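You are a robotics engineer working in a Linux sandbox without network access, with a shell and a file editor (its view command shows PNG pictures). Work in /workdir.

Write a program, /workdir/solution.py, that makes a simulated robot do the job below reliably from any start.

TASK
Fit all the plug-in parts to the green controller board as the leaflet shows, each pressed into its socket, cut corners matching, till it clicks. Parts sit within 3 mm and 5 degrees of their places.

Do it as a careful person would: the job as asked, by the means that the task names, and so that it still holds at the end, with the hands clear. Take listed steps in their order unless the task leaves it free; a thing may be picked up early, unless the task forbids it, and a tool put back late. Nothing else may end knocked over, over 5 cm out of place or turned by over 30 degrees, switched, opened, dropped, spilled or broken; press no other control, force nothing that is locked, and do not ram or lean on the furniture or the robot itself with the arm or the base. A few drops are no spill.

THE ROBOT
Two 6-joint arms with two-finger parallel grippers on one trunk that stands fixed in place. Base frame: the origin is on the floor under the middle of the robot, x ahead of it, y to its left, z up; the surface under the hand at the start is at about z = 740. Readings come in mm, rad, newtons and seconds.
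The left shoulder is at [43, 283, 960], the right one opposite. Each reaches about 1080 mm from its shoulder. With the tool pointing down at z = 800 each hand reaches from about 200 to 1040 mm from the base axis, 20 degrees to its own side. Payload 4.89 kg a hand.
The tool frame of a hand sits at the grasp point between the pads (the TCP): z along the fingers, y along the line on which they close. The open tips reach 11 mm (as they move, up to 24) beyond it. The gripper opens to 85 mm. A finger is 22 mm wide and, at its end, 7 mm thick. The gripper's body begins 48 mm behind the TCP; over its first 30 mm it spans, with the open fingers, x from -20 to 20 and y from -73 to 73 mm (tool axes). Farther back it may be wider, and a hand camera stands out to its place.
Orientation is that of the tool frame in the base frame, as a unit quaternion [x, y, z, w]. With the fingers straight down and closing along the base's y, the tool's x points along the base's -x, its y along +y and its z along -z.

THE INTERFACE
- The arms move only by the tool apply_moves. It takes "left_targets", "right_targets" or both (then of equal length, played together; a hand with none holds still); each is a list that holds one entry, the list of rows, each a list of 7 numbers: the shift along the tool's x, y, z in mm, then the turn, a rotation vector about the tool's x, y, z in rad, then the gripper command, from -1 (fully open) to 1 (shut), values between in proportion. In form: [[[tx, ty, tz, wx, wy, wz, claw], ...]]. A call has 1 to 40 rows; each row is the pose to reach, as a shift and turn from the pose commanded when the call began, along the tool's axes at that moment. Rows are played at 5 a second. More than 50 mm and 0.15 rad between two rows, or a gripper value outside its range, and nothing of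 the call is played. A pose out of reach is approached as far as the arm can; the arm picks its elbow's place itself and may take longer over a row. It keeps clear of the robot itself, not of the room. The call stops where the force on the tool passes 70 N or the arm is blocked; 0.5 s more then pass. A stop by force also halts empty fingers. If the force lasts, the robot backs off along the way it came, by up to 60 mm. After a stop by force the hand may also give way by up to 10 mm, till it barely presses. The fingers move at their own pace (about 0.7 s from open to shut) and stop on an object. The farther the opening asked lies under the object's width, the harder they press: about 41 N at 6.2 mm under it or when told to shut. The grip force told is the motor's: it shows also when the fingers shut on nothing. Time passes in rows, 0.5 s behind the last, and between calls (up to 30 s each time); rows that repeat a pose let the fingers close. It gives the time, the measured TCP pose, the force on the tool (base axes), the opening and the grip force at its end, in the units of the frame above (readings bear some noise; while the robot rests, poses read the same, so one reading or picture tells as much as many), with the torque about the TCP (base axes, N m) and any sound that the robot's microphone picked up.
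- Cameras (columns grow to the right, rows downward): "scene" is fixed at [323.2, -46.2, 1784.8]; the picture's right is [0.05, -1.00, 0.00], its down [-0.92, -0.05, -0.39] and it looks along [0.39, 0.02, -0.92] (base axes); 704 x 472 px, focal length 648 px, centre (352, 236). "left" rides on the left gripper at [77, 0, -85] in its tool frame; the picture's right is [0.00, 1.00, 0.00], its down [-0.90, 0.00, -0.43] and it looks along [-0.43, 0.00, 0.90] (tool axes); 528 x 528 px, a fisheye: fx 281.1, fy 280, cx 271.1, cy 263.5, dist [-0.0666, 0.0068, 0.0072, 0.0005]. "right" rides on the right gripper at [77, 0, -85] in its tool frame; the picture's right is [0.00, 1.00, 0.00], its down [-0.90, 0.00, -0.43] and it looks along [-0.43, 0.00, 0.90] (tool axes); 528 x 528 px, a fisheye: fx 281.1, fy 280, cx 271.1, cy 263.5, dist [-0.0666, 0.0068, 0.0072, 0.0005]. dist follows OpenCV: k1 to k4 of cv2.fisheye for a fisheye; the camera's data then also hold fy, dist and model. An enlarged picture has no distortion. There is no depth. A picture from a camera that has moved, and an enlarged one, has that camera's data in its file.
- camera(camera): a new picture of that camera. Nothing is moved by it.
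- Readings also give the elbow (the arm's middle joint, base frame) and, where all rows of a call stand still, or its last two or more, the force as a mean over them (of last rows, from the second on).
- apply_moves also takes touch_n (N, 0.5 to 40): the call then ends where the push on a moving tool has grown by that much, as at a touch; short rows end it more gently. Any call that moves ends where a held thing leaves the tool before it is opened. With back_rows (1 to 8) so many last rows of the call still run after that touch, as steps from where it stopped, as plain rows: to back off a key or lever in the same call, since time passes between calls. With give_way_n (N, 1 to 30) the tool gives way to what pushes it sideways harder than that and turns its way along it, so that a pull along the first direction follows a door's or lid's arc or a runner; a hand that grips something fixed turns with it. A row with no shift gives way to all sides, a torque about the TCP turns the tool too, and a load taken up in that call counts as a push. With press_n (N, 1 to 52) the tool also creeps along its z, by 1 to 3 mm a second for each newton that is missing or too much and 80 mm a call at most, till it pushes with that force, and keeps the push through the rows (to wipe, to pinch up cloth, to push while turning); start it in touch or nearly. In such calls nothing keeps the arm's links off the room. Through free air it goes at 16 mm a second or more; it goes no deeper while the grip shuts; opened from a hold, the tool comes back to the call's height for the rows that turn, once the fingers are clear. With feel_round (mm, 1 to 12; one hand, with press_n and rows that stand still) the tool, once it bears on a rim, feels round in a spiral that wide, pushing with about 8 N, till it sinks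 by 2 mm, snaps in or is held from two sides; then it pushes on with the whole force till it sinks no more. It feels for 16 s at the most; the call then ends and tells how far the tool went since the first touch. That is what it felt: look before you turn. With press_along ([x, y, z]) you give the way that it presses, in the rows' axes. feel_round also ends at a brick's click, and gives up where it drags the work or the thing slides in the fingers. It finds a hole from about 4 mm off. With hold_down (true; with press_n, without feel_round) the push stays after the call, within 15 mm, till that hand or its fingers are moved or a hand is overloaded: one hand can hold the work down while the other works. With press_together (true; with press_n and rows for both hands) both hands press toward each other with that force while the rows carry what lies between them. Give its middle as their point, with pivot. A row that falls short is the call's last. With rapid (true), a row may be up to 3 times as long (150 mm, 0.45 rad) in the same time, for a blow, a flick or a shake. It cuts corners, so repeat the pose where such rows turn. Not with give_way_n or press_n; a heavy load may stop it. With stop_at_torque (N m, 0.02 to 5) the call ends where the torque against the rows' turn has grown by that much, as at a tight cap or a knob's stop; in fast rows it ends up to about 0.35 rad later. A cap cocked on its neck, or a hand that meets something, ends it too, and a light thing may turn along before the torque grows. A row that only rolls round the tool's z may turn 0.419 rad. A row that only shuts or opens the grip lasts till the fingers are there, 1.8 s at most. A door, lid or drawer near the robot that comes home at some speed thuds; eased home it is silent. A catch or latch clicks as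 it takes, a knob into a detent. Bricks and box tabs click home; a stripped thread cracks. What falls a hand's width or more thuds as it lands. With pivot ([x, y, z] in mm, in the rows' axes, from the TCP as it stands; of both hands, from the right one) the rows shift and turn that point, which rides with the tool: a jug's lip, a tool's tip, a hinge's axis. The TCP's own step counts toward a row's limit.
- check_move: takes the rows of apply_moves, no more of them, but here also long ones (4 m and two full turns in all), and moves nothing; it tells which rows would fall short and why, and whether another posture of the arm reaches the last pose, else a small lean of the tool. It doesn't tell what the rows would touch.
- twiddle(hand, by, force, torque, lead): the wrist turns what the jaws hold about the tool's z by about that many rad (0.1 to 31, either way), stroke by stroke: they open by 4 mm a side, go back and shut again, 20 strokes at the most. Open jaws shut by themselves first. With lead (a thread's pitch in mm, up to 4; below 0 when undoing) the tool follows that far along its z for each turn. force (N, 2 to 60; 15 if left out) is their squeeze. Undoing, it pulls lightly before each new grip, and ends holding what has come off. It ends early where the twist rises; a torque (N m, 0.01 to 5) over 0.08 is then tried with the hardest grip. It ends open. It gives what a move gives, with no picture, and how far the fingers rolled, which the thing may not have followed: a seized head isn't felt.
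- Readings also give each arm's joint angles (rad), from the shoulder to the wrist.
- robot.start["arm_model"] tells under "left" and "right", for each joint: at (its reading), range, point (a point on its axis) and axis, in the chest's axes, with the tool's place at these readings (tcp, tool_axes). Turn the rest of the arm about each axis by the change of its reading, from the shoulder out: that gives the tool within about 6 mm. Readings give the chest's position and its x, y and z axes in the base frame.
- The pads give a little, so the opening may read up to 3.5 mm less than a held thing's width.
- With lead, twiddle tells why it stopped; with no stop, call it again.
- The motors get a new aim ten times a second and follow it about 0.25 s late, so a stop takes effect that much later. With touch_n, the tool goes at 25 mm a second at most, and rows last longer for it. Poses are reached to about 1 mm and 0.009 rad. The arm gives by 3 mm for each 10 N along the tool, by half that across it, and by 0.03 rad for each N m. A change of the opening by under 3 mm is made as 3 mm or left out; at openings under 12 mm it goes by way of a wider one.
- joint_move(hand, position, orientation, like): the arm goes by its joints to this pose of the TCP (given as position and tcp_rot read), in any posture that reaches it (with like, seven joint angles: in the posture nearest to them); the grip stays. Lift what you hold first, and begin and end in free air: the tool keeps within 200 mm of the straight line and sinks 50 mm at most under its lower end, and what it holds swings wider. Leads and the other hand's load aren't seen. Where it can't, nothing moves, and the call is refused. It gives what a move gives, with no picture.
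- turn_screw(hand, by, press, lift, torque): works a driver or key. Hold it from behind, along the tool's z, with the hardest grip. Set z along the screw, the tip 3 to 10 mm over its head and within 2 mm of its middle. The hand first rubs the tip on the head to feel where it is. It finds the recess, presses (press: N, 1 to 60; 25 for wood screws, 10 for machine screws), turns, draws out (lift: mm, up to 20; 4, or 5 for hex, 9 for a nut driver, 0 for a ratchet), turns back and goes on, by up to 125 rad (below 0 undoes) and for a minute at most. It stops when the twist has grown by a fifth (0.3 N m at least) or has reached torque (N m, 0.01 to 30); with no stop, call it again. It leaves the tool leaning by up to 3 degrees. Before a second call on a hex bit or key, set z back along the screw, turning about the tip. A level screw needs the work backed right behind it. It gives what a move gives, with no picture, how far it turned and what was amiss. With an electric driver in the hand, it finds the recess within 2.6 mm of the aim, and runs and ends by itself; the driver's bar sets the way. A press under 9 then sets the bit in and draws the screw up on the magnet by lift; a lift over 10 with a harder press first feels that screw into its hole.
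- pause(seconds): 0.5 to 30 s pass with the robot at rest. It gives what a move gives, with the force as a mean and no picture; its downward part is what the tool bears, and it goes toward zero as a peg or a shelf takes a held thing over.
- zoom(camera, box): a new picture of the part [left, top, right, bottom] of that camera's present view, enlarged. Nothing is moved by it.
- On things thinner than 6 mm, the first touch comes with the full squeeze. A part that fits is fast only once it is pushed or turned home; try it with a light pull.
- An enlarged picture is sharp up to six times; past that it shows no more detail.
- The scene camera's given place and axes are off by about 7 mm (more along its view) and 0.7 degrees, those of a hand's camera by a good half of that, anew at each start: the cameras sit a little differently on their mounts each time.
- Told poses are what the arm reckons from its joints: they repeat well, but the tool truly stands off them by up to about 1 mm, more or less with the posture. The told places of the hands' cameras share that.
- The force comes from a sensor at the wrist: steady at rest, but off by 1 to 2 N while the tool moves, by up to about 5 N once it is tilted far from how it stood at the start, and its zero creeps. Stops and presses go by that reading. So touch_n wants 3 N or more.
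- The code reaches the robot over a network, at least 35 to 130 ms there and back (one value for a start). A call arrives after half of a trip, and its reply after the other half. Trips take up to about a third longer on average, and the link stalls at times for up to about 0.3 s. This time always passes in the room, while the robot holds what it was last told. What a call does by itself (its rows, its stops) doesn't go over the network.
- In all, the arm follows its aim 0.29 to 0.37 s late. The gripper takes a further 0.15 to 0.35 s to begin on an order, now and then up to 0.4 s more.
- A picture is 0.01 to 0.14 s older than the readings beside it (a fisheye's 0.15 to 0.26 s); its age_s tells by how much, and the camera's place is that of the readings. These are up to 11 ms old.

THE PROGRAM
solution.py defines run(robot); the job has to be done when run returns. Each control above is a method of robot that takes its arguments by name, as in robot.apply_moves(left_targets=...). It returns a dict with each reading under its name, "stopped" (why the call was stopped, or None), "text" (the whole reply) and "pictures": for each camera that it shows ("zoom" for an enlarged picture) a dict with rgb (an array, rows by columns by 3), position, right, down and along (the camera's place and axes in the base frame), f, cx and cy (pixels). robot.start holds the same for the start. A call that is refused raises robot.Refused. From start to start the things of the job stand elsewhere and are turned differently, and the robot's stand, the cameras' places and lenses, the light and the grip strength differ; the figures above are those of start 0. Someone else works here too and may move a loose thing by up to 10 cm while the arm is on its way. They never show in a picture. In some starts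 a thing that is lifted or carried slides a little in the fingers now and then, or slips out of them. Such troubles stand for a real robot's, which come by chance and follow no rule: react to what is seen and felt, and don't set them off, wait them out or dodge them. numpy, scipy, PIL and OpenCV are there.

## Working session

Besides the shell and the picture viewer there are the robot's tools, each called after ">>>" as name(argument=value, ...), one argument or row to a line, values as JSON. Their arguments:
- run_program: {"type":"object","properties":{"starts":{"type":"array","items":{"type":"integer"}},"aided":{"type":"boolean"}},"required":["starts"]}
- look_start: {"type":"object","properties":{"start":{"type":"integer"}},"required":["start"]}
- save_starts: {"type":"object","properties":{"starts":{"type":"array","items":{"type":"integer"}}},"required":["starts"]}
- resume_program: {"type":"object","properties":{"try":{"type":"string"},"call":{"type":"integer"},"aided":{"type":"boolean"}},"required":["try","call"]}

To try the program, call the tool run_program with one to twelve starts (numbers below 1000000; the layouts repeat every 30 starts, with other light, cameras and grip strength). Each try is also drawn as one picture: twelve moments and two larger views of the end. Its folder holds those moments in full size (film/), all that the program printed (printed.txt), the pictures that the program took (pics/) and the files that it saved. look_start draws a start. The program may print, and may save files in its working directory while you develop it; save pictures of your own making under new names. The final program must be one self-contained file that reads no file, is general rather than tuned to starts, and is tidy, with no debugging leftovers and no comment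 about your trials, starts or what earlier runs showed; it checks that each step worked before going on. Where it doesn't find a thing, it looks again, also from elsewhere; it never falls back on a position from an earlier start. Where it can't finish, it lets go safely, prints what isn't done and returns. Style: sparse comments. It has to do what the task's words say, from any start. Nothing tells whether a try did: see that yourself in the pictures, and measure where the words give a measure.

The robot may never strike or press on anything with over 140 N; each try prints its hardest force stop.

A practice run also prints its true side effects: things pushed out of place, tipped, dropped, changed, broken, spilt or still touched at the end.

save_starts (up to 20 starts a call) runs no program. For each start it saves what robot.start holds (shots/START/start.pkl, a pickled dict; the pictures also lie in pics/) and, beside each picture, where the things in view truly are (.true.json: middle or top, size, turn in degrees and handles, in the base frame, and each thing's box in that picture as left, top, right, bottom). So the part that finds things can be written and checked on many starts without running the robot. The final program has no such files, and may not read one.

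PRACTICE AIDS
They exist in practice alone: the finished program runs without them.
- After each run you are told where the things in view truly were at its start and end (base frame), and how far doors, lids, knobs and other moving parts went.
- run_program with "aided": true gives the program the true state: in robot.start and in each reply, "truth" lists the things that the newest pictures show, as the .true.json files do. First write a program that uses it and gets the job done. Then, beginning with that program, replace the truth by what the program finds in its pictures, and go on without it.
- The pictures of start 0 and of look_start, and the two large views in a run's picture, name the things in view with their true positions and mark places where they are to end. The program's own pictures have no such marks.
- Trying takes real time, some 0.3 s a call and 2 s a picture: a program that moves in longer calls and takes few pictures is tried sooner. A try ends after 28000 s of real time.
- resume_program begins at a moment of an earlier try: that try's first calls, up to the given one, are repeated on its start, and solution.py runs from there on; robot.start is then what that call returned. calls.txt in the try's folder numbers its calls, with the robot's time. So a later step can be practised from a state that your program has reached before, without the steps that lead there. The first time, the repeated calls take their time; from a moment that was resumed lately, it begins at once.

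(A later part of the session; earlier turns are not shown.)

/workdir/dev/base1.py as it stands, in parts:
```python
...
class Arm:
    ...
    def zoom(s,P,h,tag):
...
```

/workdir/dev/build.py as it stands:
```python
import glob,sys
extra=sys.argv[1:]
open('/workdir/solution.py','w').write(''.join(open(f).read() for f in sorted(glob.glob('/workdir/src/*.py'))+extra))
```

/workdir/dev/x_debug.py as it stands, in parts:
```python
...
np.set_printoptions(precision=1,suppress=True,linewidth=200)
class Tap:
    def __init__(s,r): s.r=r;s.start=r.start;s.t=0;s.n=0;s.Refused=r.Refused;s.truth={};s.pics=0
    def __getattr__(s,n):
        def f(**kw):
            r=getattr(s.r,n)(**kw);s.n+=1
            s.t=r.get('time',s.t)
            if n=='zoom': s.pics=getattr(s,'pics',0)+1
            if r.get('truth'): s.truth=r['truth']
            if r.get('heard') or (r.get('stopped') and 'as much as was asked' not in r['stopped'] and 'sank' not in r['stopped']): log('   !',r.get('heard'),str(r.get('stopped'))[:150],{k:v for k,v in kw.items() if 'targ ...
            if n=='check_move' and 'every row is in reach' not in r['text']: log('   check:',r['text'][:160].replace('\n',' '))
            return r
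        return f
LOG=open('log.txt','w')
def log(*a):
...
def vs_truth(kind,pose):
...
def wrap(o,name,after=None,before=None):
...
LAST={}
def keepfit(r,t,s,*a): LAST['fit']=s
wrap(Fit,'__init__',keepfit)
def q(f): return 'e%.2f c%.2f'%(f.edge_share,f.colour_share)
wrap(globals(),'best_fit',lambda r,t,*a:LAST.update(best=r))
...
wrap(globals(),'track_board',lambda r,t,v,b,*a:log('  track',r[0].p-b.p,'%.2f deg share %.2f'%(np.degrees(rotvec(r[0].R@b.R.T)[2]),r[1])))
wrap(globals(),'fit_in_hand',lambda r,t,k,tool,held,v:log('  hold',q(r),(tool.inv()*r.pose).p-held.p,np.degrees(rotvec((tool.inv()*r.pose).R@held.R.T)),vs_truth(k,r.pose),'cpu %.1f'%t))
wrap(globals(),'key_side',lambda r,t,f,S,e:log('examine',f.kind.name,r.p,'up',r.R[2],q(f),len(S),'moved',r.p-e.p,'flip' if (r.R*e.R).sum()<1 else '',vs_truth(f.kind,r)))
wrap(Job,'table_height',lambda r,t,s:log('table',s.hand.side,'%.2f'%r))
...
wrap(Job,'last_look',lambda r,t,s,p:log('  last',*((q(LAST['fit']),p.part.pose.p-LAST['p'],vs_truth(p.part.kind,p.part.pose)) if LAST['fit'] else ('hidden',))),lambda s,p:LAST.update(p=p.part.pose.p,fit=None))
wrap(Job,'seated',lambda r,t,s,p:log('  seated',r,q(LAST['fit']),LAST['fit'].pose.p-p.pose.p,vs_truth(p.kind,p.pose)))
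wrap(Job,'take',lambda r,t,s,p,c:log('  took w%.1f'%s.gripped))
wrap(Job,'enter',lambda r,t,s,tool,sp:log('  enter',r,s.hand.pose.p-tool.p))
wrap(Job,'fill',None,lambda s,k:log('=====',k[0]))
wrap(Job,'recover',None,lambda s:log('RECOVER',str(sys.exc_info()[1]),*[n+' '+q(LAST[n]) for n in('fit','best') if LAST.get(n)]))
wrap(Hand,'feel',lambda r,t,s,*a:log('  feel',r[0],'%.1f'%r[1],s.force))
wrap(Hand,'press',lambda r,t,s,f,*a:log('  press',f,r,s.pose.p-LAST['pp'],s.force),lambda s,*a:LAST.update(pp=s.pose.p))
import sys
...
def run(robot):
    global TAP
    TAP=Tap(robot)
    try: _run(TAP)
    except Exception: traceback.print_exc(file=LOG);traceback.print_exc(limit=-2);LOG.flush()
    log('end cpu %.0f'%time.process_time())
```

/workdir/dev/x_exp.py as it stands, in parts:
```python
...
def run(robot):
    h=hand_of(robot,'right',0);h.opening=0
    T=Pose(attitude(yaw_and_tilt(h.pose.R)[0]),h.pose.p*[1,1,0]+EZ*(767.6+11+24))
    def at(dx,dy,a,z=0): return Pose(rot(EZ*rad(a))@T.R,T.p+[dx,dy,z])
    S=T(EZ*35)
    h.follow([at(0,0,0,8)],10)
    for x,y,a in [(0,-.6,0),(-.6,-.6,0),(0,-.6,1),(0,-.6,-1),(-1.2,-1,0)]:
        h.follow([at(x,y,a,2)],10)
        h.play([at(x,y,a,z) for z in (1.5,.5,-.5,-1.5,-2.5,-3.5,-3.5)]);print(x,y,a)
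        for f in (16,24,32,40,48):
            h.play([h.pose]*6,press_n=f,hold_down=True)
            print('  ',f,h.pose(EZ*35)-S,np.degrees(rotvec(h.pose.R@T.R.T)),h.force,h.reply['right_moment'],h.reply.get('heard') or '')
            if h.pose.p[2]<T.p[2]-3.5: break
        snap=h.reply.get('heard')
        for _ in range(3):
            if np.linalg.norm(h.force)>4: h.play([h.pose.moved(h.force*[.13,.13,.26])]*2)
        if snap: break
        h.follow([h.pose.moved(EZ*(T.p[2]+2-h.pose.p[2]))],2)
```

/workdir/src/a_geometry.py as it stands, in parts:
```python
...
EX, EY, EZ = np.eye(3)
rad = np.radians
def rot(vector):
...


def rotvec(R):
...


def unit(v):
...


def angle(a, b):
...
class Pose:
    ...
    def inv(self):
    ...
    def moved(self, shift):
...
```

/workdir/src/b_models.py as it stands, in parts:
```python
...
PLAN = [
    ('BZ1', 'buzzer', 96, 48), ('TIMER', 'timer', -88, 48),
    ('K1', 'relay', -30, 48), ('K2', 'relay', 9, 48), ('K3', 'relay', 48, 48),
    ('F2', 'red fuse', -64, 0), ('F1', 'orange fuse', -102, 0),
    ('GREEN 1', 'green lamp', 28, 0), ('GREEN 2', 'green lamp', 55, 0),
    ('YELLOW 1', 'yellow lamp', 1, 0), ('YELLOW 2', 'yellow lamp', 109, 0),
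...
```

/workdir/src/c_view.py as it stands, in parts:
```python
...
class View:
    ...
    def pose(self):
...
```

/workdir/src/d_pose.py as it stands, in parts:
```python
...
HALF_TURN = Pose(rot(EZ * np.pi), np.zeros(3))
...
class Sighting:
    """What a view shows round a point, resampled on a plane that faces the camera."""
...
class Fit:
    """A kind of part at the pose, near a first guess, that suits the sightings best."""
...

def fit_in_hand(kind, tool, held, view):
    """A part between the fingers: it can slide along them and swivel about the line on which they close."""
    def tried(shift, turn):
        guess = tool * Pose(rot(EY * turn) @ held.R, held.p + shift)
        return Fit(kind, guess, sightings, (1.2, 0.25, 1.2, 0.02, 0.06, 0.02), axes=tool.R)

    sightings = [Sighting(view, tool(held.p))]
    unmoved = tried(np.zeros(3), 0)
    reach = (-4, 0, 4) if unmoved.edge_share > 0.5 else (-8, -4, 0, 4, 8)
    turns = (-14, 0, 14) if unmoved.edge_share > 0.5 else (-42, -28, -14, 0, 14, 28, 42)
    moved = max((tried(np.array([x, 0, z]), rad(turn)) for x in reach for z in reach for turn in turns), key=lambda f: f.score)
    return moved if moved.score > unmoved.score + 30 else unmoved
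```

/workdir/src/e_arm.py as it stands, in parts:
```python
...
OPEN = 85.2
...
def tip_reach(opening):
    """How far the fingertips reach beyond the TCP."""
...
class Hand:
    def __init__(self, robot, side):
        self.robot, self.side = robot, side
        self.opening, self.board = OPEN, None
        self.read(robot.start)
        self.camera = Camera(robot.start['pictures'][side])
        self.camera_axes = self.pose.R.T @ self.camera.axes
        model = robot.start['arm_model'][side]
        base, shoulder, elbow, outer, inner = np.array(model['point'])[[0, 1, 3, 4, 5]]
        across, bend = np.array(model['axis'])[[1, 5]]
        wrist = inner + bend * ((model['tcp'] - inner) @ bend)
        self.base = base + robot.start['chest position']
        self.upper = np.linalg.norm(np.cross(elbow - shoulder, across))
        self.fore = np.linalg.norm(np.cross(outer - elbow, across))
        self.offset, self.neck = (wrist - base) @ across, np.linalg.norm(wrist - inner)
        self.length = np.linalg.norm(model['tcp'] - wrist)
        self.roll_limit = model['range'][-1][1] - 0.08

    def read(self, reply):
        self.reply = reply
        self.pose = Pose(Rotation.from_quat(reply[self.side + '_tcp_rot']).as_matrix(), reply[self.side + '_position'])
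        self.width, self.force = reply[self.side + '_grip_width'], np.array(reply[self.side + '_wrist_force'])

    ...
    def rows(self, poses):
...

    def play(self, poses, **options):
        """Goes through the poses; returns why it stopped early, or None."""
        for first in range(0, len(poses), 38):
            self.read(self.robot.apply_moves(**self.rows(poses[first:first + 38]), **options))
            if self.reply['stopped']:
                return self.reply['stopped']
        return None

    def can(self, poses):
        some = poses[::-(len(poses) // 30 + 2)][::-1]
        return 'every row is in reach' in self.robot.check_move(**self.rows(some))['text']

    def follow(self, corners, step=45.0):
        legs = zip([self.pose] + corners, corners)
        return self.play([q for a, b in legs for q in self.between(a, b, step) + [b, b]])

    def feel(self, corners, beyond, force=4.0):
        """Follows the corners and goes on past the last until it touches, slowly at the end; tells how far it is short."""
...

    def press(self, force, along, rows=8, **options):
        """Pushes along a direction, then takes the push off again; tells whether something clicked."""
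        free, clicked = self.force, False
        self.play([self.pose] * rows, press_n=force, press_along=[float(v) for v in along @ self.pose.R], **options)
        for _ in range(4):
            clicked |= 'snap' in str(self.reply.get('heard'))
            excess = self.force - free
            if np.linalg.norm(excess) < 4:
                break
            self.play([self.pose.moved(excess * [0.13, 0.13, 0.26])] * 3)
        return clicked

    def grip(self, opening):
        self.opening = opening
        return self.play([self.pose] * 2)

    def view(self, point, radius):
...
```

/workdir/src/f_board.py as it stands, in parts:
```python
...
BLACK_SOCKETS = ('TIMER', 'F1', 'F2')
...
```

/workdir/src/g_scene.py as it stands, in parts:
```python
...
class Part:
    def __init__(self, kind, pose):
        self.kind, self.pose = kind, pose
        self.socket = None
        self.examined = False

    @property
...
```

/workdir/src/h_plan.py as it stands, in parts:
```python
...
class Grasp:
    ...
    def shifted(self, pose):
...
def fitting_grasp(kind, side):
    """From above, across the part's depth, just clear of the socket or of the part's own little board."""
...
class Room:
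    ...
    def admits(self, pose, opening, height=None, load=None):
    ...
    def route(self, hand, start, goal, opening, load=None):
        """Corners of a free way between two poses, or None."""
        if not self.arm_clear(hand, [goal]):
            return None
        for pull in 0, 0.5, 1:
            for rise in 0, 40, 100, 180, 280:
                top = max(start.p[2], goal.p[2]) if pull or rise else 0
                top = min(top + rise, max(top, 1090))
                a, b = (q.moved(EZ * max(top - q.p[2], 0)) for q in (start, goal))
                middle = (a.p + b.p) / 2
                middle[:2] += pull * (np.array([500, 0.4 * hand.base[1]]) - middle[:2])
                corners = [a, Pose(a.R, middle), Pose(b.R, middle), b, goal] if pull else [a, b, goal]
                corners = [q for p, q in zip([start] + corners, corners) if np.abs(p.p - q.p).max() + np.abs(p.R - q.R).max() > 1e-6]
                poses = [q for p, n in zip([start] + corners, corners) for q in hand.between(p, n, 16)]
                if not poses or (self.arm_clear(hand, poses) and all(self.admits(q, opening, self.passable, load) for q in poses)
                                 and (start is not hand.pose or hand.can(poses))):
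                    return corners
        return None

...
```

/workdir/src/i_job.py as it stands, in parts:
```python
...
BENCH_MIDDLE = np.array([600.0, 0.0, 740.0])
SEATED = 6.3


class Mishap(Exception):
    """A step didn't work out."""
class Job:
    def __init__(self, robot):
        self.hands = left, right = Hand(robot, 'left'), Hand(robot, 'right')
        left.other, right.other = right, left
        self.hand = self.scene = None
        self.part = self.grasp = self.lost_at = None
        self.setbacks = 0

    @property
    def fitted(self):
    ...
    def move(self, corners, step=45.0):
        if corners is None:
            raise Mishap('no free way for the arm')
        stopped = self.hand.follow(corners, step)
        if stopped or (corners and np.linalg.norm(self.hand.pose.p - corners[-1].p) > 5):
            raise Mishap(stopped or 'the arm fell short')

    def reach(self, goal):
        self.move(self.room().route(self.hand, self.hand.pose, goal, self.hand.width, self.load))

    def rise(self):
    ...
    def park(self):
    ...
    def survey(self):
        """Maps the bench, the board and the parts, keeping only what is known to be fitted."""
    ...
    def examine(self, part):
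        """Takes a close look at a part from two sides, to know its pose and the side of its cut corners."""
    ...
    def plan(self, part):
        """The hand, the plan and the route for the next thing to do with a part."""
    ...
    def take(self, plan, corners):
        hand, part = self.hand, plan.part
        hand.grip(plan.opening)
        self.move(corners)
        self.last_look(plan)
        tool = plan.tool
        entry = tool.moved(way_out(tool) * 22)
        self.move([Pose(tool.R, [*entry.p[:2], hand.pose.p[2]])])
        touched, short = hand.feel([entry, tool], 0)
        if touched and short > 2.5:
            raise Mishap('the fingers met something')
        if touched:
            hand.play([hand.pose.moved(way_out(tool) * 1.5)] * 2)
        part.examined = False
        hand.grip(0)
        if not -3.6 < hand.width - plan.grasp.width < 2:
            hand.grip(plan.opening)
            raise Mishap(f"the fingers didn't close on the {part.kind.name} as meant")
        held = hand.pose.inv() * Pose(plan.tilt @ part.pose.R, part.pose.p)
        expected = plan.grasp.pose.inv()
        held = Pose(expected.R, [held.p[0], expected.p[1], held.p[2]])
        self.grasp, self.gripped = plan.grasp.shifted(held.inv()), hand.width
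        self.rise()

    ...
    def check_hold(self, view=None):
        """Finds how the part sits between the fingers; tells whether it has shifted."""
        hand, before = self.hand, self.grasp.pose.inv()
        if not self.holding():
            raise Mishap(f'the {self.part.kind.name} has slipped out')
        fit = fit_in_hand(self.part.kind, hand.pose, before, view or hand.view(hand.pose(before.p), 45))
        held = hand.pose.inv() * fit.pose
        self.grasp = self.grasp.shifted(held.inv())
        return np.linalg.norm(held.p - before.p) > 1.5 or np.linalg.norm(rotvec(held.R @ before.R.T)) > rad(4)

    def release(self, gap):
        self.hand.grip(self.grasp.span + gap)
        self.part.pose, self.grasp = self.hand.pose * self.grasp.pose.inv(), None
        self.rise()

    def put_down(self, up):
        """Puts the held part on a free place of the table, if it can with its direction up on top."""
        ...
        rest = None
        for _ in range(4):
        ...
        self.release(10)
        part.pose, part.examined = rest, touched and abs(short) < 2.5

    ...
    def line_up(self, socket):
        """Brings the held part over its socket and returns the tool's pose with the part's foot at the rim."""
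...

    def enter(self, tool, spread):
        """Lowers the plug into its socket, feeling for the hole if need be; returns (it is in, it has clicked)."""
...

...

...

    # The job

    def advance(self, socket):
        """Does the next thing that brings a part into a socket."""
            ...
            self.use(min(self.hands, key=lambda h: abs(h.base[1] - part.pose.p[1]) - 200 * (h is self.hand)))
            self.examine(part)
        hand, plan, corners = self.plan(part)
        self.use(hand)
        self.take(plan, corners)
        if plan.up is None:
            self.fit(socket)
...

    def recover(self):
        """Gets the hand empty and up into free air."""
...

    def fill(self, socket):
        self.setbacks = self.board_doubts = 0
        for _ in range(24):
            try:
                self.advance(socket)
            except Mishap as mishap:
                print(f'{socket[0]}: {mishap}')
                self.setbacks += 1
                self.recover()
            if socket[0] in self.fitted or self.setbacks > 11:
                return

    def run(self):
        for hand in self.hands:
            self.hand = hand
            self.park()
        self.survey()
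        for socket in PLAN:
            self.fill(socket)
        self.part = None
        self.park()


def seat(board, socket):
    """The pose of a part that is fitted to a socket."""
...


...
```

```bash
cd /workdir; grep -n -B5 -m1 "fell short" runs/014_start0/log.txt | cut -c1-190; echo; grep -B4 -m1 "met something" runs/014_start0/log.txt | cut -c1-170; echo; awk '$1>1770 && $1<1830' runs/014_start0/log.txt | cut -c1-130; echo;  awk '$1>3140 && $1<3179' runs/014_start0/log.txt | cut -c1-130
```

```text
566-1840.1 #1210 p230   enter (np.True_, False) [-0.8 -3.4 -3.6]
567-1845.3 #1213 p230   press 18 False [ 0.   0.1 -0.1] [-1.1  1.8  4.3]
568-1851.8 #1217 p230   press 28 False [-0.1  0.3 -0.3] [0.6 1.8 7.4]
569-1854.2 #1218 p230    ! snap None {'press_n': 38}
570-1859.7 #1222 p230   press 38 True [ 0.   0.5 -5.1] [2.4 4.1 9. ]
571:1863.1 #1224 p230 RECOVER the arm fell short fit e0.59 c0.51 best e0.71 c0.65

2073.8 #1362 p246 examine red fuse [659.4  68.5 775.1] up [0. 0. 1.] e0.57 c0.66 2 moved [-0.6 -7.6 -0.7]  err [ 0.4 -0.5 -3.9] tilt 30/1
2073.8 #1363 p246 plan right stand [659.4  68.5 775.1] w25.9 f26 gap10 lean19 up cpu 4.4
2085.8 #1366 p247   last e0.51 c0.48 [0.1 1.2 0. ] err [ 0.4  0.8 -3.9] tilt 30/1
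2089.3 #1368 p247   feel True 9.3 [-0.1 -1.4  2.1]
2089.3 #1368 p247 RECOVER the fingers met something fit e0.51 c0.48 best e0.57 c0.66

1772.4 #1181 p226   feel False -0.3 [-1.3 -0.4  0.7]
1776.8 #1183 p226   took w12.0
1780.5 #1186 p227   hold e0.65 c0.69 [-1.2 -0.   1.8] [ 0.4  2.4 -0.3] err [ 1.1 -1.2 -1.4] tilt 1/2 cpu 0.2
1780.5 #1186 p227   track [ 0.1 -0.6  0. ] 0.07 deg share 1.00
1785.7 #1188 p227   feel True -1.0 [ 0.1 -0.2  0.5]
1793.1 #1189 p227   press 12 False [-0.8 -2.5 -1.1] [ 0.  -0.5  1.4]
1793.1 #1189 p227   enter (np.False_, False) [-1.1 -2.6 -2.1]
1796.2 #1193 p228   hold e0.70 c0.70 [-0.4 -0.1  1. ] [0.1 0.4 0.1] err [ 0.8 -1.5 -2.3] tilt 3/0 cpu 0.2
1796.2 #1193 p228   track [-0.  0.  0.] 0.02 deg share 1.00
1801.4 #1195 p228   feel True -2.1 [-0.9 -0.4  0.4]
1808.3 #1196 p228   press 12 False [-0.4 -3.7 -0.9] [-1.1  1.1  0.4]
1808.3 #1196 p228   enter (np.False_, False) [-0.7 -3.1 -3. ]
1811.5 #1200 p229   hold e0.69 c0.70 [-0.4  0.1  0.3] [0.  0.1 0.4] err [ 0.3 -1.8 -2.3] tilt 3/0 cpu 0.3
1811.5 #1200 p229   track [ 0.  -0.1  0. ] -0.00 deg share 1.00
1816.7 #1202 p229   feel True -2.3 [-1.3 -0.2  1.5]
1824.1 #1203 p229   press 12 False [ 0.  -2.9 -0.9] [-2.   0.6  1. ]
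1824.1 #1203 p229   enter (np.False_, False) [-0.3 -3.3 -3.2]
1827.2 #1207 p230   hold e0.72 c0.70 [-0.1 -0.1  0.1] [ 0.1 -0.1  0.1] err [ 0.8 -2.  -3.1] tilt 3/0 cpu 0.3
1827.2 #1207 p230   track [0.  0.1 0. ] -0.02 deg share 1.00

3147.4 #3222 p368   press 12 False [ 0.8 -0.9 -1.3] [0.1 1.  1.7]
3147.4 #3222 p368   enter (np.False_, False) [ 0.5 -0.7 -2.6]
3150.5 #3226 p369   hold e0.75 c0.43 [-0.1 -0.  -0. ] [-0.1  0.1 -0.1] err [ 0.1 -2.4 -1.4] tilt 2/0 cpu 0.2
3150.5 #3226 p369   track [-0.  -0.3  0. ] -0.01 deg share 1.00
3155.8 #3228 p369   feel True -1.3 [ 0.4 -0.6 -0.1]
3163.1 #3229 p369   press 12 False [-1.3  0.6 -2.2] [ 0.1 -0.5  1.9]
3163.1 #3229 p369   enter (np.True_, False) [-1.5  0.7 -3.5]
3168.3 #3232 p369   press 18 False [0.1 0.  0. ] [-0.9  0.5  5.2]
3170.7 #3233 p369    ! snap None {'press_n': 28}
3174.8 #3236 p369   press 28 True [ 0.1 -0.1 -3.3] [2.  0.  7.1]
3178.2 #3239 p370   seated True e0.70 c0.46 [-0.6  0.2 -0.1] err [ 0.9 -1.7 -0.7] tilt 5/0
3178.2 #3239 p370 ===== GREEN 1
```

```bash
cd /workdir; grep -E "seated" runs/014_start0/log.txt | cut -c1-120; ls runs/014_start0 | head -20; ls runs/014_start0/pics | tail -4; awk '$1>2400 && $1<2865' runs/014_start0/log.txt | grep -E "RECOVER|=====|snap|examine|survey" | cut -c1-140 | head; awk '$1>3040 && $1<3165' runs/014_start0/log.txt | grep -E "hold|last|examine" | cut -c1-140
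```

```text
 180.5 #106 p37   seated True e0.77 c0.17 [-0.2 -0.3 -0.1] err [ 0.3 -0.8  0.1] tilt 0/0
1050.7 #650 p135   seated True e0.78 c0.16 [-0.1 -0.2 -0.6] err [ 0.2 -1.3  0.2] tilt 0/0
1116.0 #692 p144   seated True e0.73 c0.15 [-0.2  0.1 -0.5] err [ 0.  -1.1  0.2] tilt 0/0
3178.2 #3239 p370   seated True e0.70 c0.46 [-0.6  0.2 -0.1] err [ 0.9 -1.7 -0.7] tilt 5/0
3293.1 #3329 p382   seated True e0.66 c0.46 [ 0.1 -0.2 -0.3] err [-0.5 -1.4 -0. ] tilt 0/0
3408.3 #3392 p393   seated True e0.67 c0.60 [ 0.1  0.2 -0.2] err [-0.1 -1.7 -0. ] tilt 0/0
3532.0 #3466 p408   seated True e0.64 c0.53 [-0.2  0.1 -0.1] err [ 0.6 -1.4 -0. ] tilt 0/0
3657.5 #3618 p419   seated True e0.63 c0.58 [-0.2 -0.1 -0.1] err [ 0.1 -0.8  0. ] tilt 0/0
3775.5 #3689 p434   seated True e0.70 c0.26 [ 0.1 -0.1 -0.2] err [0.1 0.4 0. ] tilt 0/0
4531.0 #4238 p532   seated True e0.53 c0.57 [ 0.  -0.3 -0.7] err [ 0.6 -0.1  0.3] tilt 0/0
4686.6 #4363 p545   seated True e0.66 c0.54 [-0.  -0.1 -0.3] err [-0.3 -1.1  0.3] tilt 0/0
4777.5 #4412 p553   seated True e0.70 c-0.04 [-0.3  0.3  0.1] err [ 0.4 -0.4 -0.2] tilt 0/0
5497.6 #4916 p665   seated True e0.57 c0.64 [-0.2 -0.5 -0.9] 
5689.2 #5064 p689   seated True e0.55 c0.56 [-0.4 -0.2 -1. ] 
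calls.txt
film
film.png
log.txt
pics
printed.txt
solution.py
991_zoom.json
991_zoom.png
994_zoom.json
994_zoom.png
2412.2 #1588 p283 examine red fuse [535.8  22.5 752.2] up [0. 0. 1.] e0.74 c0.63 2 moved [ 3.8 -1.5  0.1]  err [-0.2 -1.5  0.2] tilt 0/0
2452.1 #1703 p289 examine red fuse [403.2 -48.7 752.2] up [ 0. -0.  1.] e0.71 c0.62 2 moved [ 3.2 -0.7  0.1]  err [ 0.2 -0.7  0.2] tilt 0/0
2490.4 #1830 p294 examine red fuse [403.7 -48.8 752.1] up [ 0. -0.  1.] e0.71 c0.62 2 moved [ 3.7 -0.8  0. ]  err [-0.3 -0.8  0.1] tilt 0/0
2528.7 #1957 p299 examine red fuse [403.1 -48.1 752.1] up [ 0. -0.  1.] e0.72 c0.62 2 moved [ 3.1 -0.1  0. ]  err [ 0.1 -1.1  0.1] tilt 0/0
2567.7 #2084 p304 examine red fuse [404.  -49.  752.1] up [ 0. -0.  1.] e0.71 c0.63 2 moved [ 4. -1.  0.]  err [ 0.  -1.   0.1] tilt 0/0
2605.8 #2211 p309 examine red fuse [402.9 -48.4 752.1] up [ 0. -0.  1.] e0.70 c0.63 2 moved [ 2.9 -0.4  0. ]  err [-0.1 -1.4  0.1] tilt 0/0
2644.4 #2338 p314 examine red fuse [403.5 -48.5 752.1] up [0. 0. 1.] e0.70 c0.61 2 moved [ 3.5 -0.5  0. ]  err [-0.5 -1.5  0.1] tilt 0/0
2682.7 #2465 p319 examine red fuse [403.1 -48.2 752.1] up [ 0. -0.  1.] e0.72 c0.61 2 moved [ 3.1 -0.2  0. ]  err [ 0.1 -1.2  0.1] tilt 0/0
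2721.4 #2592 p324 examine red fuse [403.6 -48.1 752.1] up [ 0. -0.  1.] e0.71 c0.63 2 moved [ 3.6 -0.1  0. ]  err [ 0.6 -1.1  0.1] tilt 0/0
2759.8 #2719 p329 examine red fuse [402.9 -48.3 752.1] up [ 0. -0.  1.] e0.71 c0.62 2 moved [ 2.9 -0.3  0. ]  err [-0.1 -1.3  0.1] tilt 0/0
3048.8 #3174 p361   hold e0.57 c0.41 [-0.1  0.   0.3] [-0.7  0.2  1.3] err [-0.  -1.2 -0.8] tilt 1/1 cpu 0.2
3063.2 #3181 p362   hold e0.64 c0.42 [-0.2  0.  -0.1] [ 0.6 -0.  -0.8] err [ 0.2 -1.4 -0.8] tilt 0/1 cpu 0.2
3078.5 #3187 p363   hold e0.78 c0.42 [-0.4  0.   0.4] [ 0.3  1.8 -0.2] err [ 0.8 -1.5 -1.1] tilt 2/1 cpu 0.2
3080.9 #3190 p364   hold e0.78 c0.33 [-0.3  0.1  0.8] [0.2 0.2 0.2] err [ 0.4 -2.1 -2.5] tilt 2/0 cpu 0.2
3092.8 #3198 p365   last e0.71 c0.48 [0.3 1.1 0. ] err [ 0.3 -0.9  0.1] tilt 0/0
3104.2 #3205 p366   hold e0.74 c0.40 [-0.4  0.3  0.9] [0.8 1.9 0. ] err [ 0.1 -2.  -1.2] tilt 1/2 cpu 0.2
3118.5 #3212 p367   hold e0.69 c0.43 [-0.5 -0.1  0.2] [-0.2 -1.4 -0.4] err [-0.2 -2.  -0.7] tilt 2/1 cpu 0.2
3134.5 #3219 p368   hold e0.67 c0.41 [ 0.3 -0.1  0.4] [-0.2  1.7 -0.4] err [ 0.5 -2.  -1.5] tilt 1/2 cpu 0.2
3150.5 #3226 p369   hold e0.75 c0.43 [-0.1 -0.  -0. ] [-0.1  0.1 -0.1] err [ 0.1 -2.4 -1.4] tilt 2/0 cpu 0.2
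```

```bash
cd /workdir; python3 - <<'EOF'
import re
s=open('src/e_arm.py').read()
a=s.index("    def play(self");b=s.index("    def follow(self")
s=s[:a]+'''    def play(self, poses, **options):
        """Goes through the poses, less than half a turn in a call; returns why it stopped early, or None."""
        while poses:
            n = next((k for k, q in enumerate(poses) if k == 38 or np.trace(self.pose.R.T @ q.R) < -0.7), len(poses))
            now, poses = poses[:n], poses[n:]
            try:
                self.read(self.robot.apply_moves(**self.rows(now + now[-1:] * (2 * bool(poses))), **options))
            except self.robot.Refused as refusal:
                return str(refusal)
            if self.reply['stopped']:
                return self.reply['stopped']
        return None

'''+s[b:]
a=s.index("    def press(self");b=s.index("    def grip(self")
s=s[:a]+'''    def press(self, forces, rows=6, **options):
        """Pushes down with growing forces until something clicks, then takes the push off again."""
        free, clicks = self.force, self.clicks
        for force in forces:
            aside = (self.force - free) * [0.15, 0.15, 0]
            self.play([self.pose.moved(aside)] * rows, press_n=force, press_along=(-self.pose.R[2]).tolist(), **options)
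            if self.clicks > clicks:
                break
        for _ in range(5):
            excess = self.force - free
            if np.linalg.norm(excess) < 3.5:
                break
            self.play([self.pose.moved(excess * [0.15, 0.15, 0.3])] * 3)

'''+s[b:]
s=s.replace("self.opening, self.board = OPEN, None\n","self.opening, self.board, self.clicks = OPEN, None, 0\n")
s=s.replace("        self.reply = reply\n","        self.reply = reply\n        self.clicks += 'snap' in str(reply.get('heard'))\n")
open('src/e_arm.py','w').write(s)
s=open('src/h_plan.py').read()
s=s.replace('''all(self.admits(q, opening, self.passable, load) for q in poses)
                                 and (start is not hand.pose or hand.can(poses))):''','''all(self.admits(q, opening, self.passable, load) for q in poses)):''')
open('src/h_plan.py','w').write(s)
s=open('dev/x_exp.py').read()
a=s.index("    for x,y,a in")
s=s[:a]+'''    def truth(tag):
        r=robot.zoom(camera='right',box=[150,100,400,350]);print(tag,h.pose(EZ*35)-S,[(t['centre'],t['yaw'],t['tilt']) for t in r['truth'] if 'timer' in t['name']],h.clicks)
    def about(P,e,t): R=rot(EX*rad(t));return Pose(R@P.R,e+R@(P.p-e))
    G=about(at(0,-.5,0),S,4)
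    h.follow([G.moved(EZ*8)],5);truth('hover');h.feel([G],6);truth('touch')
    h.press([12],2,feel_round=3);print(h.reply['stopped']);truth('felt')
    for f in (20,30,40,48):
        aside=h.force*[.15,.15,0]
        h.play([h.pose.moved(aside)]*6,press_n=f,press_along=(-h.pose.R[2]).tolist(),hold_down=True);truth('%d %s'%(f,h.force))
        if h.clicks: break
    for _ in range(5):
        if np.linalg.norm(h.force)>3.5: h.play([h.pose.moved(h.force*[.15,.15,.3])]*3);print(h.force)
    h.grip(23);h.follow([h.pose.moved(EZ*45)],10);truth('released')
    h.grip(0);G=at(0,2.5,0,32.6-6.3-11)
    h.follow([G.moved(EZ*10)],10);print(h.feel([G],3));h.press([25,40,50],hold_down=True);h.follow([h.pose.moved(EZ*25)],10);truth('top')
'''
open('dev/x_exp.py','w').write(s)
EOF
python3 dev/build.py dev/x_exp.py
```

```text
(no output)
```

>>> resume_program(
  try="014_start0",
  call=299,
  aided=true,
)

```text
start 0: the program ran to its end; ended at 546 s after 33 calls; force stops 0; side effects: none; picture: runs/024_start0/film.png
truly, at the start (base frame, mm): grey timer module middle [713.0, -333.0, 752.0], turned 10.0 degrees; blue relay board middle [724.0, -433.0, 749.0], turned 115.0 degrees; blue relay board middle [485.0, 153.0, 749.0], turned -9.0 degrees; blue relay board middle [802.0, 235.0, 749.0], turned -24.0 degrees; black buzzer board middle [800.0, 190.0, 753.0], turned -1.0 degrees; orange fuse carrier middle [793.0, 129.0, 746.0], turned -155.0 degrees; red fuse carrier middle [503.0, -91.0, 746.0], turned -6.0 degrees; red lamp board middle [632.0, 385.0, 748.0], turned 22.0 degrees; yellow lamp board middle [929.0, -189.0, 748.0], turned 28.0 degrees; green lamp board middle [828.0, 417.0, 748.0], turned 129.0 degrees; green lamp board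 middle [803.0, 50.0, 748.0], turned 10.0 degrees; red lamp board middle [575.0, -199.0, 748.0], turned 86.0 degrees; yellow lamp board middle [664.0, 266.0, 755.0], turned 155.0 degrees; white coding block middle [682.0, -266.0, 753.0], turned -79.0 degrees; orange terminal block middle [532.0, 323.0, 747.0], turned -109.0 degrees; grey terminal block middle [499.0, -225.0, 747.0], turned -69.0 degrees
truly, at the end (base frame, mm): grey timer module middle [710.0, 98.0, 778.0], turned -90.0 degrees; blue relay board middle [724.0, -433.0, 749.0], turned 115.0 degrees; blue relay board middle [485.0, 153.0, 749.0], turned -9.0 degrees; blue relay board middle [802.0, 235.0, 749.0], turned -24.0 degrees; black buzzer board middle [710.0, -86.0, 774.0], turned -90.0 degrees; orange fuse carrier middle [793.0, 129.0, 746.0], turned -155.0 degrees; red fuse carrier middle [503.0, -91.0, 746.0], turned -6.0 degrees; red lamp board middle [632.0, 385.0, 748.0], turned 22.0 degrees; yellow lamp board middle [929.0, -189.0, 748.0], turned 28.0 degrees; green lamp board middle [828.0, 417.0, 748.0], turned 129.0 degrees; green lamp board middle [803.0, 50.0, 748.0], turned 10.0 degrees; red lamp board middle [575.0, -199.0, 748.0], turned 86.0 degrees; yellow lamp board middle [664.0, 266.0, 755.0], turned 155.0 degrees; white coding block middle [682.0, -266.0, 753.0], turned -79.0 degrees; orange terminal block middle [532.0, 323.0, 747.0], turned -109.0 degrees; grey terminal block middle [499.0, -225.0, 747.0], turned -69.0 degrees
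hover [-0.36 -0.58  8.39] [([709.0, 97.0, 792.0], -89.0, 5)] 0
touch [ 0.36 -0.38  0.19] [([710.0, 97.0, 784.0], -90.0, 5)] 0
stopped in row 2 (right hand): it sank and bears again, or is held from two sides; the commanded pose is now the measured one
felt [ 0.44  0.53 -1.44] [([710.0, 98.0, 783.0], -90.0, 4)] 0
20 [-4.7 -4.1 19.2] [ 0.54  0.53 -1.53] [([710.0, 98.0, 782.0], -90.0, 4)] 0
30 [-5.7 -6.3 31.1] [ 0.29  0.37 -2.21] [([710.0, 98.0, 782.0], -90.0, 5)] 0
40 [-2.7 -2.  37.3] [ 0.69  0.18 -7.83] [([710.0, 98.0, 778.0], -90.0, 1)] 1
[ 0.9  2.9 19. ]
[2.8 0.4 7.2]
[3.8 2.1 3.2]
[1.9 2.9 1.1]
[1.9 2.7 1.2]
released [-0.41 -0.02 35.96] [([710.0, 98.0, 778.0], -90.0, 0)] 1
(True, np.float64(-0.40684319331899954))
top [-0.5  1.2 38.6] [([710.0, 98.0, 778.0], -90.0, 0)] 1
```

```bash
cd /workdir; python3 - <<'EOF'
s=open('src/d_pose.py').read()
a=s.index("def fit_in_hand")
s=s[:a]+'''def fit_in_hand(kind, tool, held, view):
    """A part's pose between the fingers, where it can slide and swivel; held itself unless it has plainly moved."""
    closing = tool.R[:, 1]
    down = unit(closing * closing[2] - EZ)
    axes = np.c_[np.cross(closing, down), closing, down]
    pads = tool(EZ * 17)
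    expected, sightings = tool * held, [Sighting(view, tool(held.p))]

    def tried(aside, slide, turn):
        R = rot(closing * rad(turn))
        guess = Pose(R @ expected.R, pads + R @ (expected.p - pads) + axes @ [aside, 0, slide])
        return Fit(kind, guess, sightings, (0.3, 0.25, 1, 0.005, 0.03, 0.005), axes=axes)

    crosswise = unit(np.cross(closing, view.eye - expected.p))
    unmoved = max((Fit(kind, expected.moved(crosswise * k), sightings, (0.03, 0.25, 0.03, 0.002, 0.002, 0.002),
                       axes=tool.R, reaches=(1, 0.7)) for k in (-0.8, -0.4, 0, 0.4, 0.8)), key=lambda f: f.score)
    if unmoved.edge_share > 0.62:
        return held
    moved = max((tried(aside, slide, turn) for aside in (0, -3, 3) for slide in (0, -3, 3, 6, 10)
                 for turn in (0, -8, 8, -18, 18, -30, 30, -45, 45)), key=lambda f: f.score)
    return tool.inv() * moved.pose if moved.edge_share > unmoved.edge_share + 0.2 else held
'''
open('src/d_pose.py','w').write(s)

s=open('src/i_job.py').read()
def swap(a,b,new):
    global s
    i=s.index(a);j=s.index(b,i);s=s[:i]+new+s[j:]
s=s.replace("SEATED = 6.3\n","SEATED = 6.3\nPUSHES = 20, 30, 40, 47, 52\n")
s=s.replace("        self.setbacks = 0\n\n    @property","        self.setbacks = self.board_doubts = 0\n\n    @property")
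swap("        stopped = self.hand.follow(corners, step)","    def reach",'''        for tolerance in 2, 5:
            stopped = self.hand.follow(corners, step)
            if stopped:
                raise Mishap(stopped)
            if not corners or np.linalg.norm(self.hand.pose.p - corners[-1].p) < tolerance:
                return
            corners = corners[-1:]
        raise Mishap('the arm fell short')

''')
s=s.replace("self.grasp, self.gripped = plan.grasp.shifted(held.inv()), hand.width","self.grasp, self.slid = plan.grasp.shifted(held.inv()), False")
s=s.replace("self.part = self.grasp = self.lost_at = None\n","self.part = self.grasp = self.lost_at = None\n        self.slid = False\n")
swap("        fit = fit_in_hand(self.part.kind","    def release",'''        held = fit_in_hand(self.part.kind, hand.pose, before, view or hand.view(hand.pose(before.p), 45))
        if held is not before:
            self.grasp, self.slid = self.grasp.shifted(held.inv()), True
        return held is not before

''')
s=s.replace("part.pose, part.examined = rest, touched and abs(short) < 2.5","part.pose, part.examined = rest, touched and abs(short) < 2.5 and not self.slid")
swap("    def enter(self","    # The job",'''    def enter(self, socket, spread):
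        """Lowers the plug, feels for the hole and pushes; tells whether the plug has gone in."""
        hand, clicks = self.hand, self.hand.clicks
        tool = self.line_up(socket)
        _, short = hand.feel([tool], SEATED)
        if -3.2 < short < 5 and hand.clicks == clicks:
            hand.press([12], 2, feel_round=spread)
        # The black sockets' contacts grip right below the rim, the others only near the bottom.
        if hand.clicks == clicks and tool.p[2] - hand.pose.p[2] > (-0.3 if socket[0] in BLACK_SOCKETS else 3.2):
            hand.press(PUSHES, hold_down=True)
        if hand.clicks > clicks and socket[0] in BLACK_SOCKETS:
            hand.press([25, 38], hold_down=True)
        return hand.clicks > clicks or tool.p[2] - hand.pose.p[2] > 3.2

    def fit(self, socket):
        part, clicks = self.part, self.hand.clicks
        for attempt in range(4):
            if attempt == 2 and part.kind.keyed:
                self.grasp = self.grasp.shifted(HALF_TURN * self.grasp.pose)
            if self.enter(socket, 3 + attempt % 2 * 2):
                break
            self.rise()
            if self.slid:
                raise Mishap(f'the {part.kind.name} has shifted in the fingers')
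        else:
            raise Mishap(f"the {part.kind.name} doesn't go in")
        self.release(7)
        part.pose, part.clicked = seat(self.hand.board, socket), self.hand.clicks > clicks
        self.finish(socket)

    def press_on_top(self, socket):
        hand, part, clicks = self.hand, self.part, self.hand.clicks
        home = seat(hand.board, socket)
        top = home(np.array([-3.5 * (part.kind.name == 'timer'), 0, part.kind.solids[-1][1][:, 2].max()]))
        tool = Pose(home.R @ fitting_grasp(part.kind, np.sign(home.R[:, 1] @ hand.pose.R[:, 1]) or 1).pose.R, top + EZ * tip_reach(0))
        hand.grip(0)
        self.reach(tool.moved(EZ * 30))
        touched, short = hand.feel([tool.moved(EZ * 12), tool.moved(EZ * 5)], 8)
        if touched and short < 2:
            hand.press(PUSHES, hold_down=True)
        part.clicked |= hand.clicks > clicks
        self.move([hand.pose.moved(EZ * 20)], 12)
        hand.grip(40)

    def finish(self, socket):
        """Presses a part that stands in its socket home, unless it has clicked, and looks whether it sits there."""
        part = self.part
        if not part.clicked:
            self.press_on_top(socket)
        home = seat(self.hand.board, socket)
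        fit = Fit(part.kind, home, [Sighting(self.hand.view(home.p, 45), home.p)], (0.5, 0.5, 0.5, 0.02, 0.02, 0.02))
        if fit.edge_share < 0.35 or np.linalg.norm(fit.pose.p - home.p) > 2:
            self.examine(part)
            if np.linalg.norm(part.pose.p - home.p) > 2.5 or angle(part.pose.R[:, 2], EZ) > rad(5):
                part.clicked = False
                raise Mishap(f"the {part.kind.name} doesn't sit in its socket")
        if not part.clicked:
            print(f'{socket[0]}: it sits and was pressed with all the force, but no click was heard')
        part.pose, part.socket = home, socket

''')
s=s.replace('''            self.examine(part)
        hand, plan, corners''','''            self.examine(part)
        offset = part.pose.p - seat(self.hand.board, socket).p
        if part.upright and np.linalg.norm(offset[:2]) < 2.5 and offset[2] < 5.5 and self.setbacks % 3 == 1:
            return self.finish(socket)
        hand, plan, corners''')
swap("    def fill(self","def seat(",'''    def fill(self, socket):
        self.setbacks = self.board_doubts = steps = 0
        while socket[0] not in self.fitted and self.setbacks < 12:
            try:
                self.advance(socket)
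                steps += 1
                self.setbacks += steps > 3
            except Mishap as mishap:
                print(f'{socket[0]}: {mishap}')
                self.setbacks, steps = self.setbacks + 1, max(steps - 1, 0)
                self.recover()

    def run(self):
        for hand in self.hands:
            self.hand = hand
            self.park()
        self.survey()
        for socket in PLAN * 2:
            self.fill(socket)
        self.part = None
        self.park()


''')
open('src/i_job.py','w').write(s)
s=open('src/g_scene.py').read()
s=s.replace("        self.examined = False\n","        self.examined = self.clicked = False\n")
open('src/g_scene.py','w').write(s)

s=open('dev/x_debug.py').read()
s=s.replace("            s.t=r.get('time',s.t)\n","            s.t=r.get('time',s.t)\n            if s.t>LIMIT: raise KeyboardInterrupt\n")
s=s.replace("class Tap:","LIMIT=2600\nclass Tap:")
s=s.replace("except Exception: traceback","except BaseException: traceback")
s=s.replace("            if n=='check_move' and 'every row is in reach' not in r['text']: log('   check:',r['text'][:160].replace('\\n',' '))\n","")
swap("wrap(globals(),'fit_in_hand'","wrap(globals(),'key_side'",'''def held_log(r,t,k,tool,held,v):
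    F=LAST['fits'];un=max(F[:5],key=lambda f:f.score);mv=max(F[5:] or [un],key=lambda f:f.score);m=tool.inv()*mv.pose
    T=[x for x in TAP.truth if all(w in x['name'] for w in k.name.split())];T=T and min(T,key=lambda x:np.linalg.norm(tool(held.p)-x['centre']))
    tr=''
    if T:
        P=tool.inv()*Pose(rot(EZ*rad(T['yaw']))@rot(EX*rad(T['tilt'])),T['centre']);tr='true %s tilt %s/%.0f'%(P.p-held.p,T['tilt'],np.degrees(angle((tool*held).R[:,2],EZ)))
    log('  hold','same' if r is held else 'MOVED',q(un),*(('->',q(mv),m.p-held.p,'%.0f'%np.degrees(rotvec(m.R@held.R.T))[1]) if F[5:] else ()),tr,'cpu %.1f'%t)
    pickle.dump(dict(kind=k.name,tool=(tool.R,tool.p),held=(held.R,held.p),pic=TAP.pics,truth=T,mount=(v.camera.mount.R,v.camera.mount.p),cast=v.camera.cast,width=JOB.hand.width,t=TAP.t),HOLDS);HOLDS.flush()
HOLDS=open('holds.pkl','wb')
wrap(globals(),'fit_in_hand',held_log,lambda *a:LAST.update(fits=[]))
def keepjob(s,*a):
    global JOB
    JOB=s
wrap(Job,'__init__',None,keepjob)
''')
s=s.replace("def keepfit(r,t,s,*a): LAST['fit']=s","def keepfit(r,t,s,*a):\n    LAST['fit']=s\n    if len(LAST.get('fits',[0]*999))<200: LAST['fits'].append(s)")
swap("wrap(Job,'seated'","wrap(Job,'fill'",'''wrap(Job,'finish',lambda r,t,s,k:log('  seated',s.part.clicked,q(LAST['fit']),LAST['fit'].pose.p-s.part.pose.p,vs_truth(s.part.kind,s.part.pose)))
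wrap(Job,'take',lambda r,t,s,p,c:log('  took w%.1f'%s.hand.width))
wrap(Job,'line_up',lambda r,t,s,k:LAST.update(rim=r))
wrap(Job,'enter',lambda r,t,s,*a:log('  enter',r,s.hand.pose.p-LAST['rim'].p))
''')
s=s.replace("wrap(Job,'fill',None,lambda s,k:log('=====',k[0]))","wrap(Job,'fill',None,lambda s,k:k[0] in s.fitted or log('=====',k[0]))")
s=s.replace("log('  press',f,r,s.pose.p-LAST['pp'],s.force)","log('  press',f[0],s.pose.p-LAST['pp'],s.force)")
s=s.replace("if 'targets' not in k and k!='press_along'","if k in('press_n','touch_n')")
s=s.replace("log('end cpu %.0f'%time.process_time())","import resource;log('end cpu %.0f mem %d'%(time.process_time(),resource.getrusage(0).ru_maxrss/1000))")
open('dev/x_debug.py','w').write(s)
EOF
python3 dev/build.py dev/x_debug.py; python3 -c "import solution"; rm -f log.txt holds.pkl
```

```text
(no output)
```

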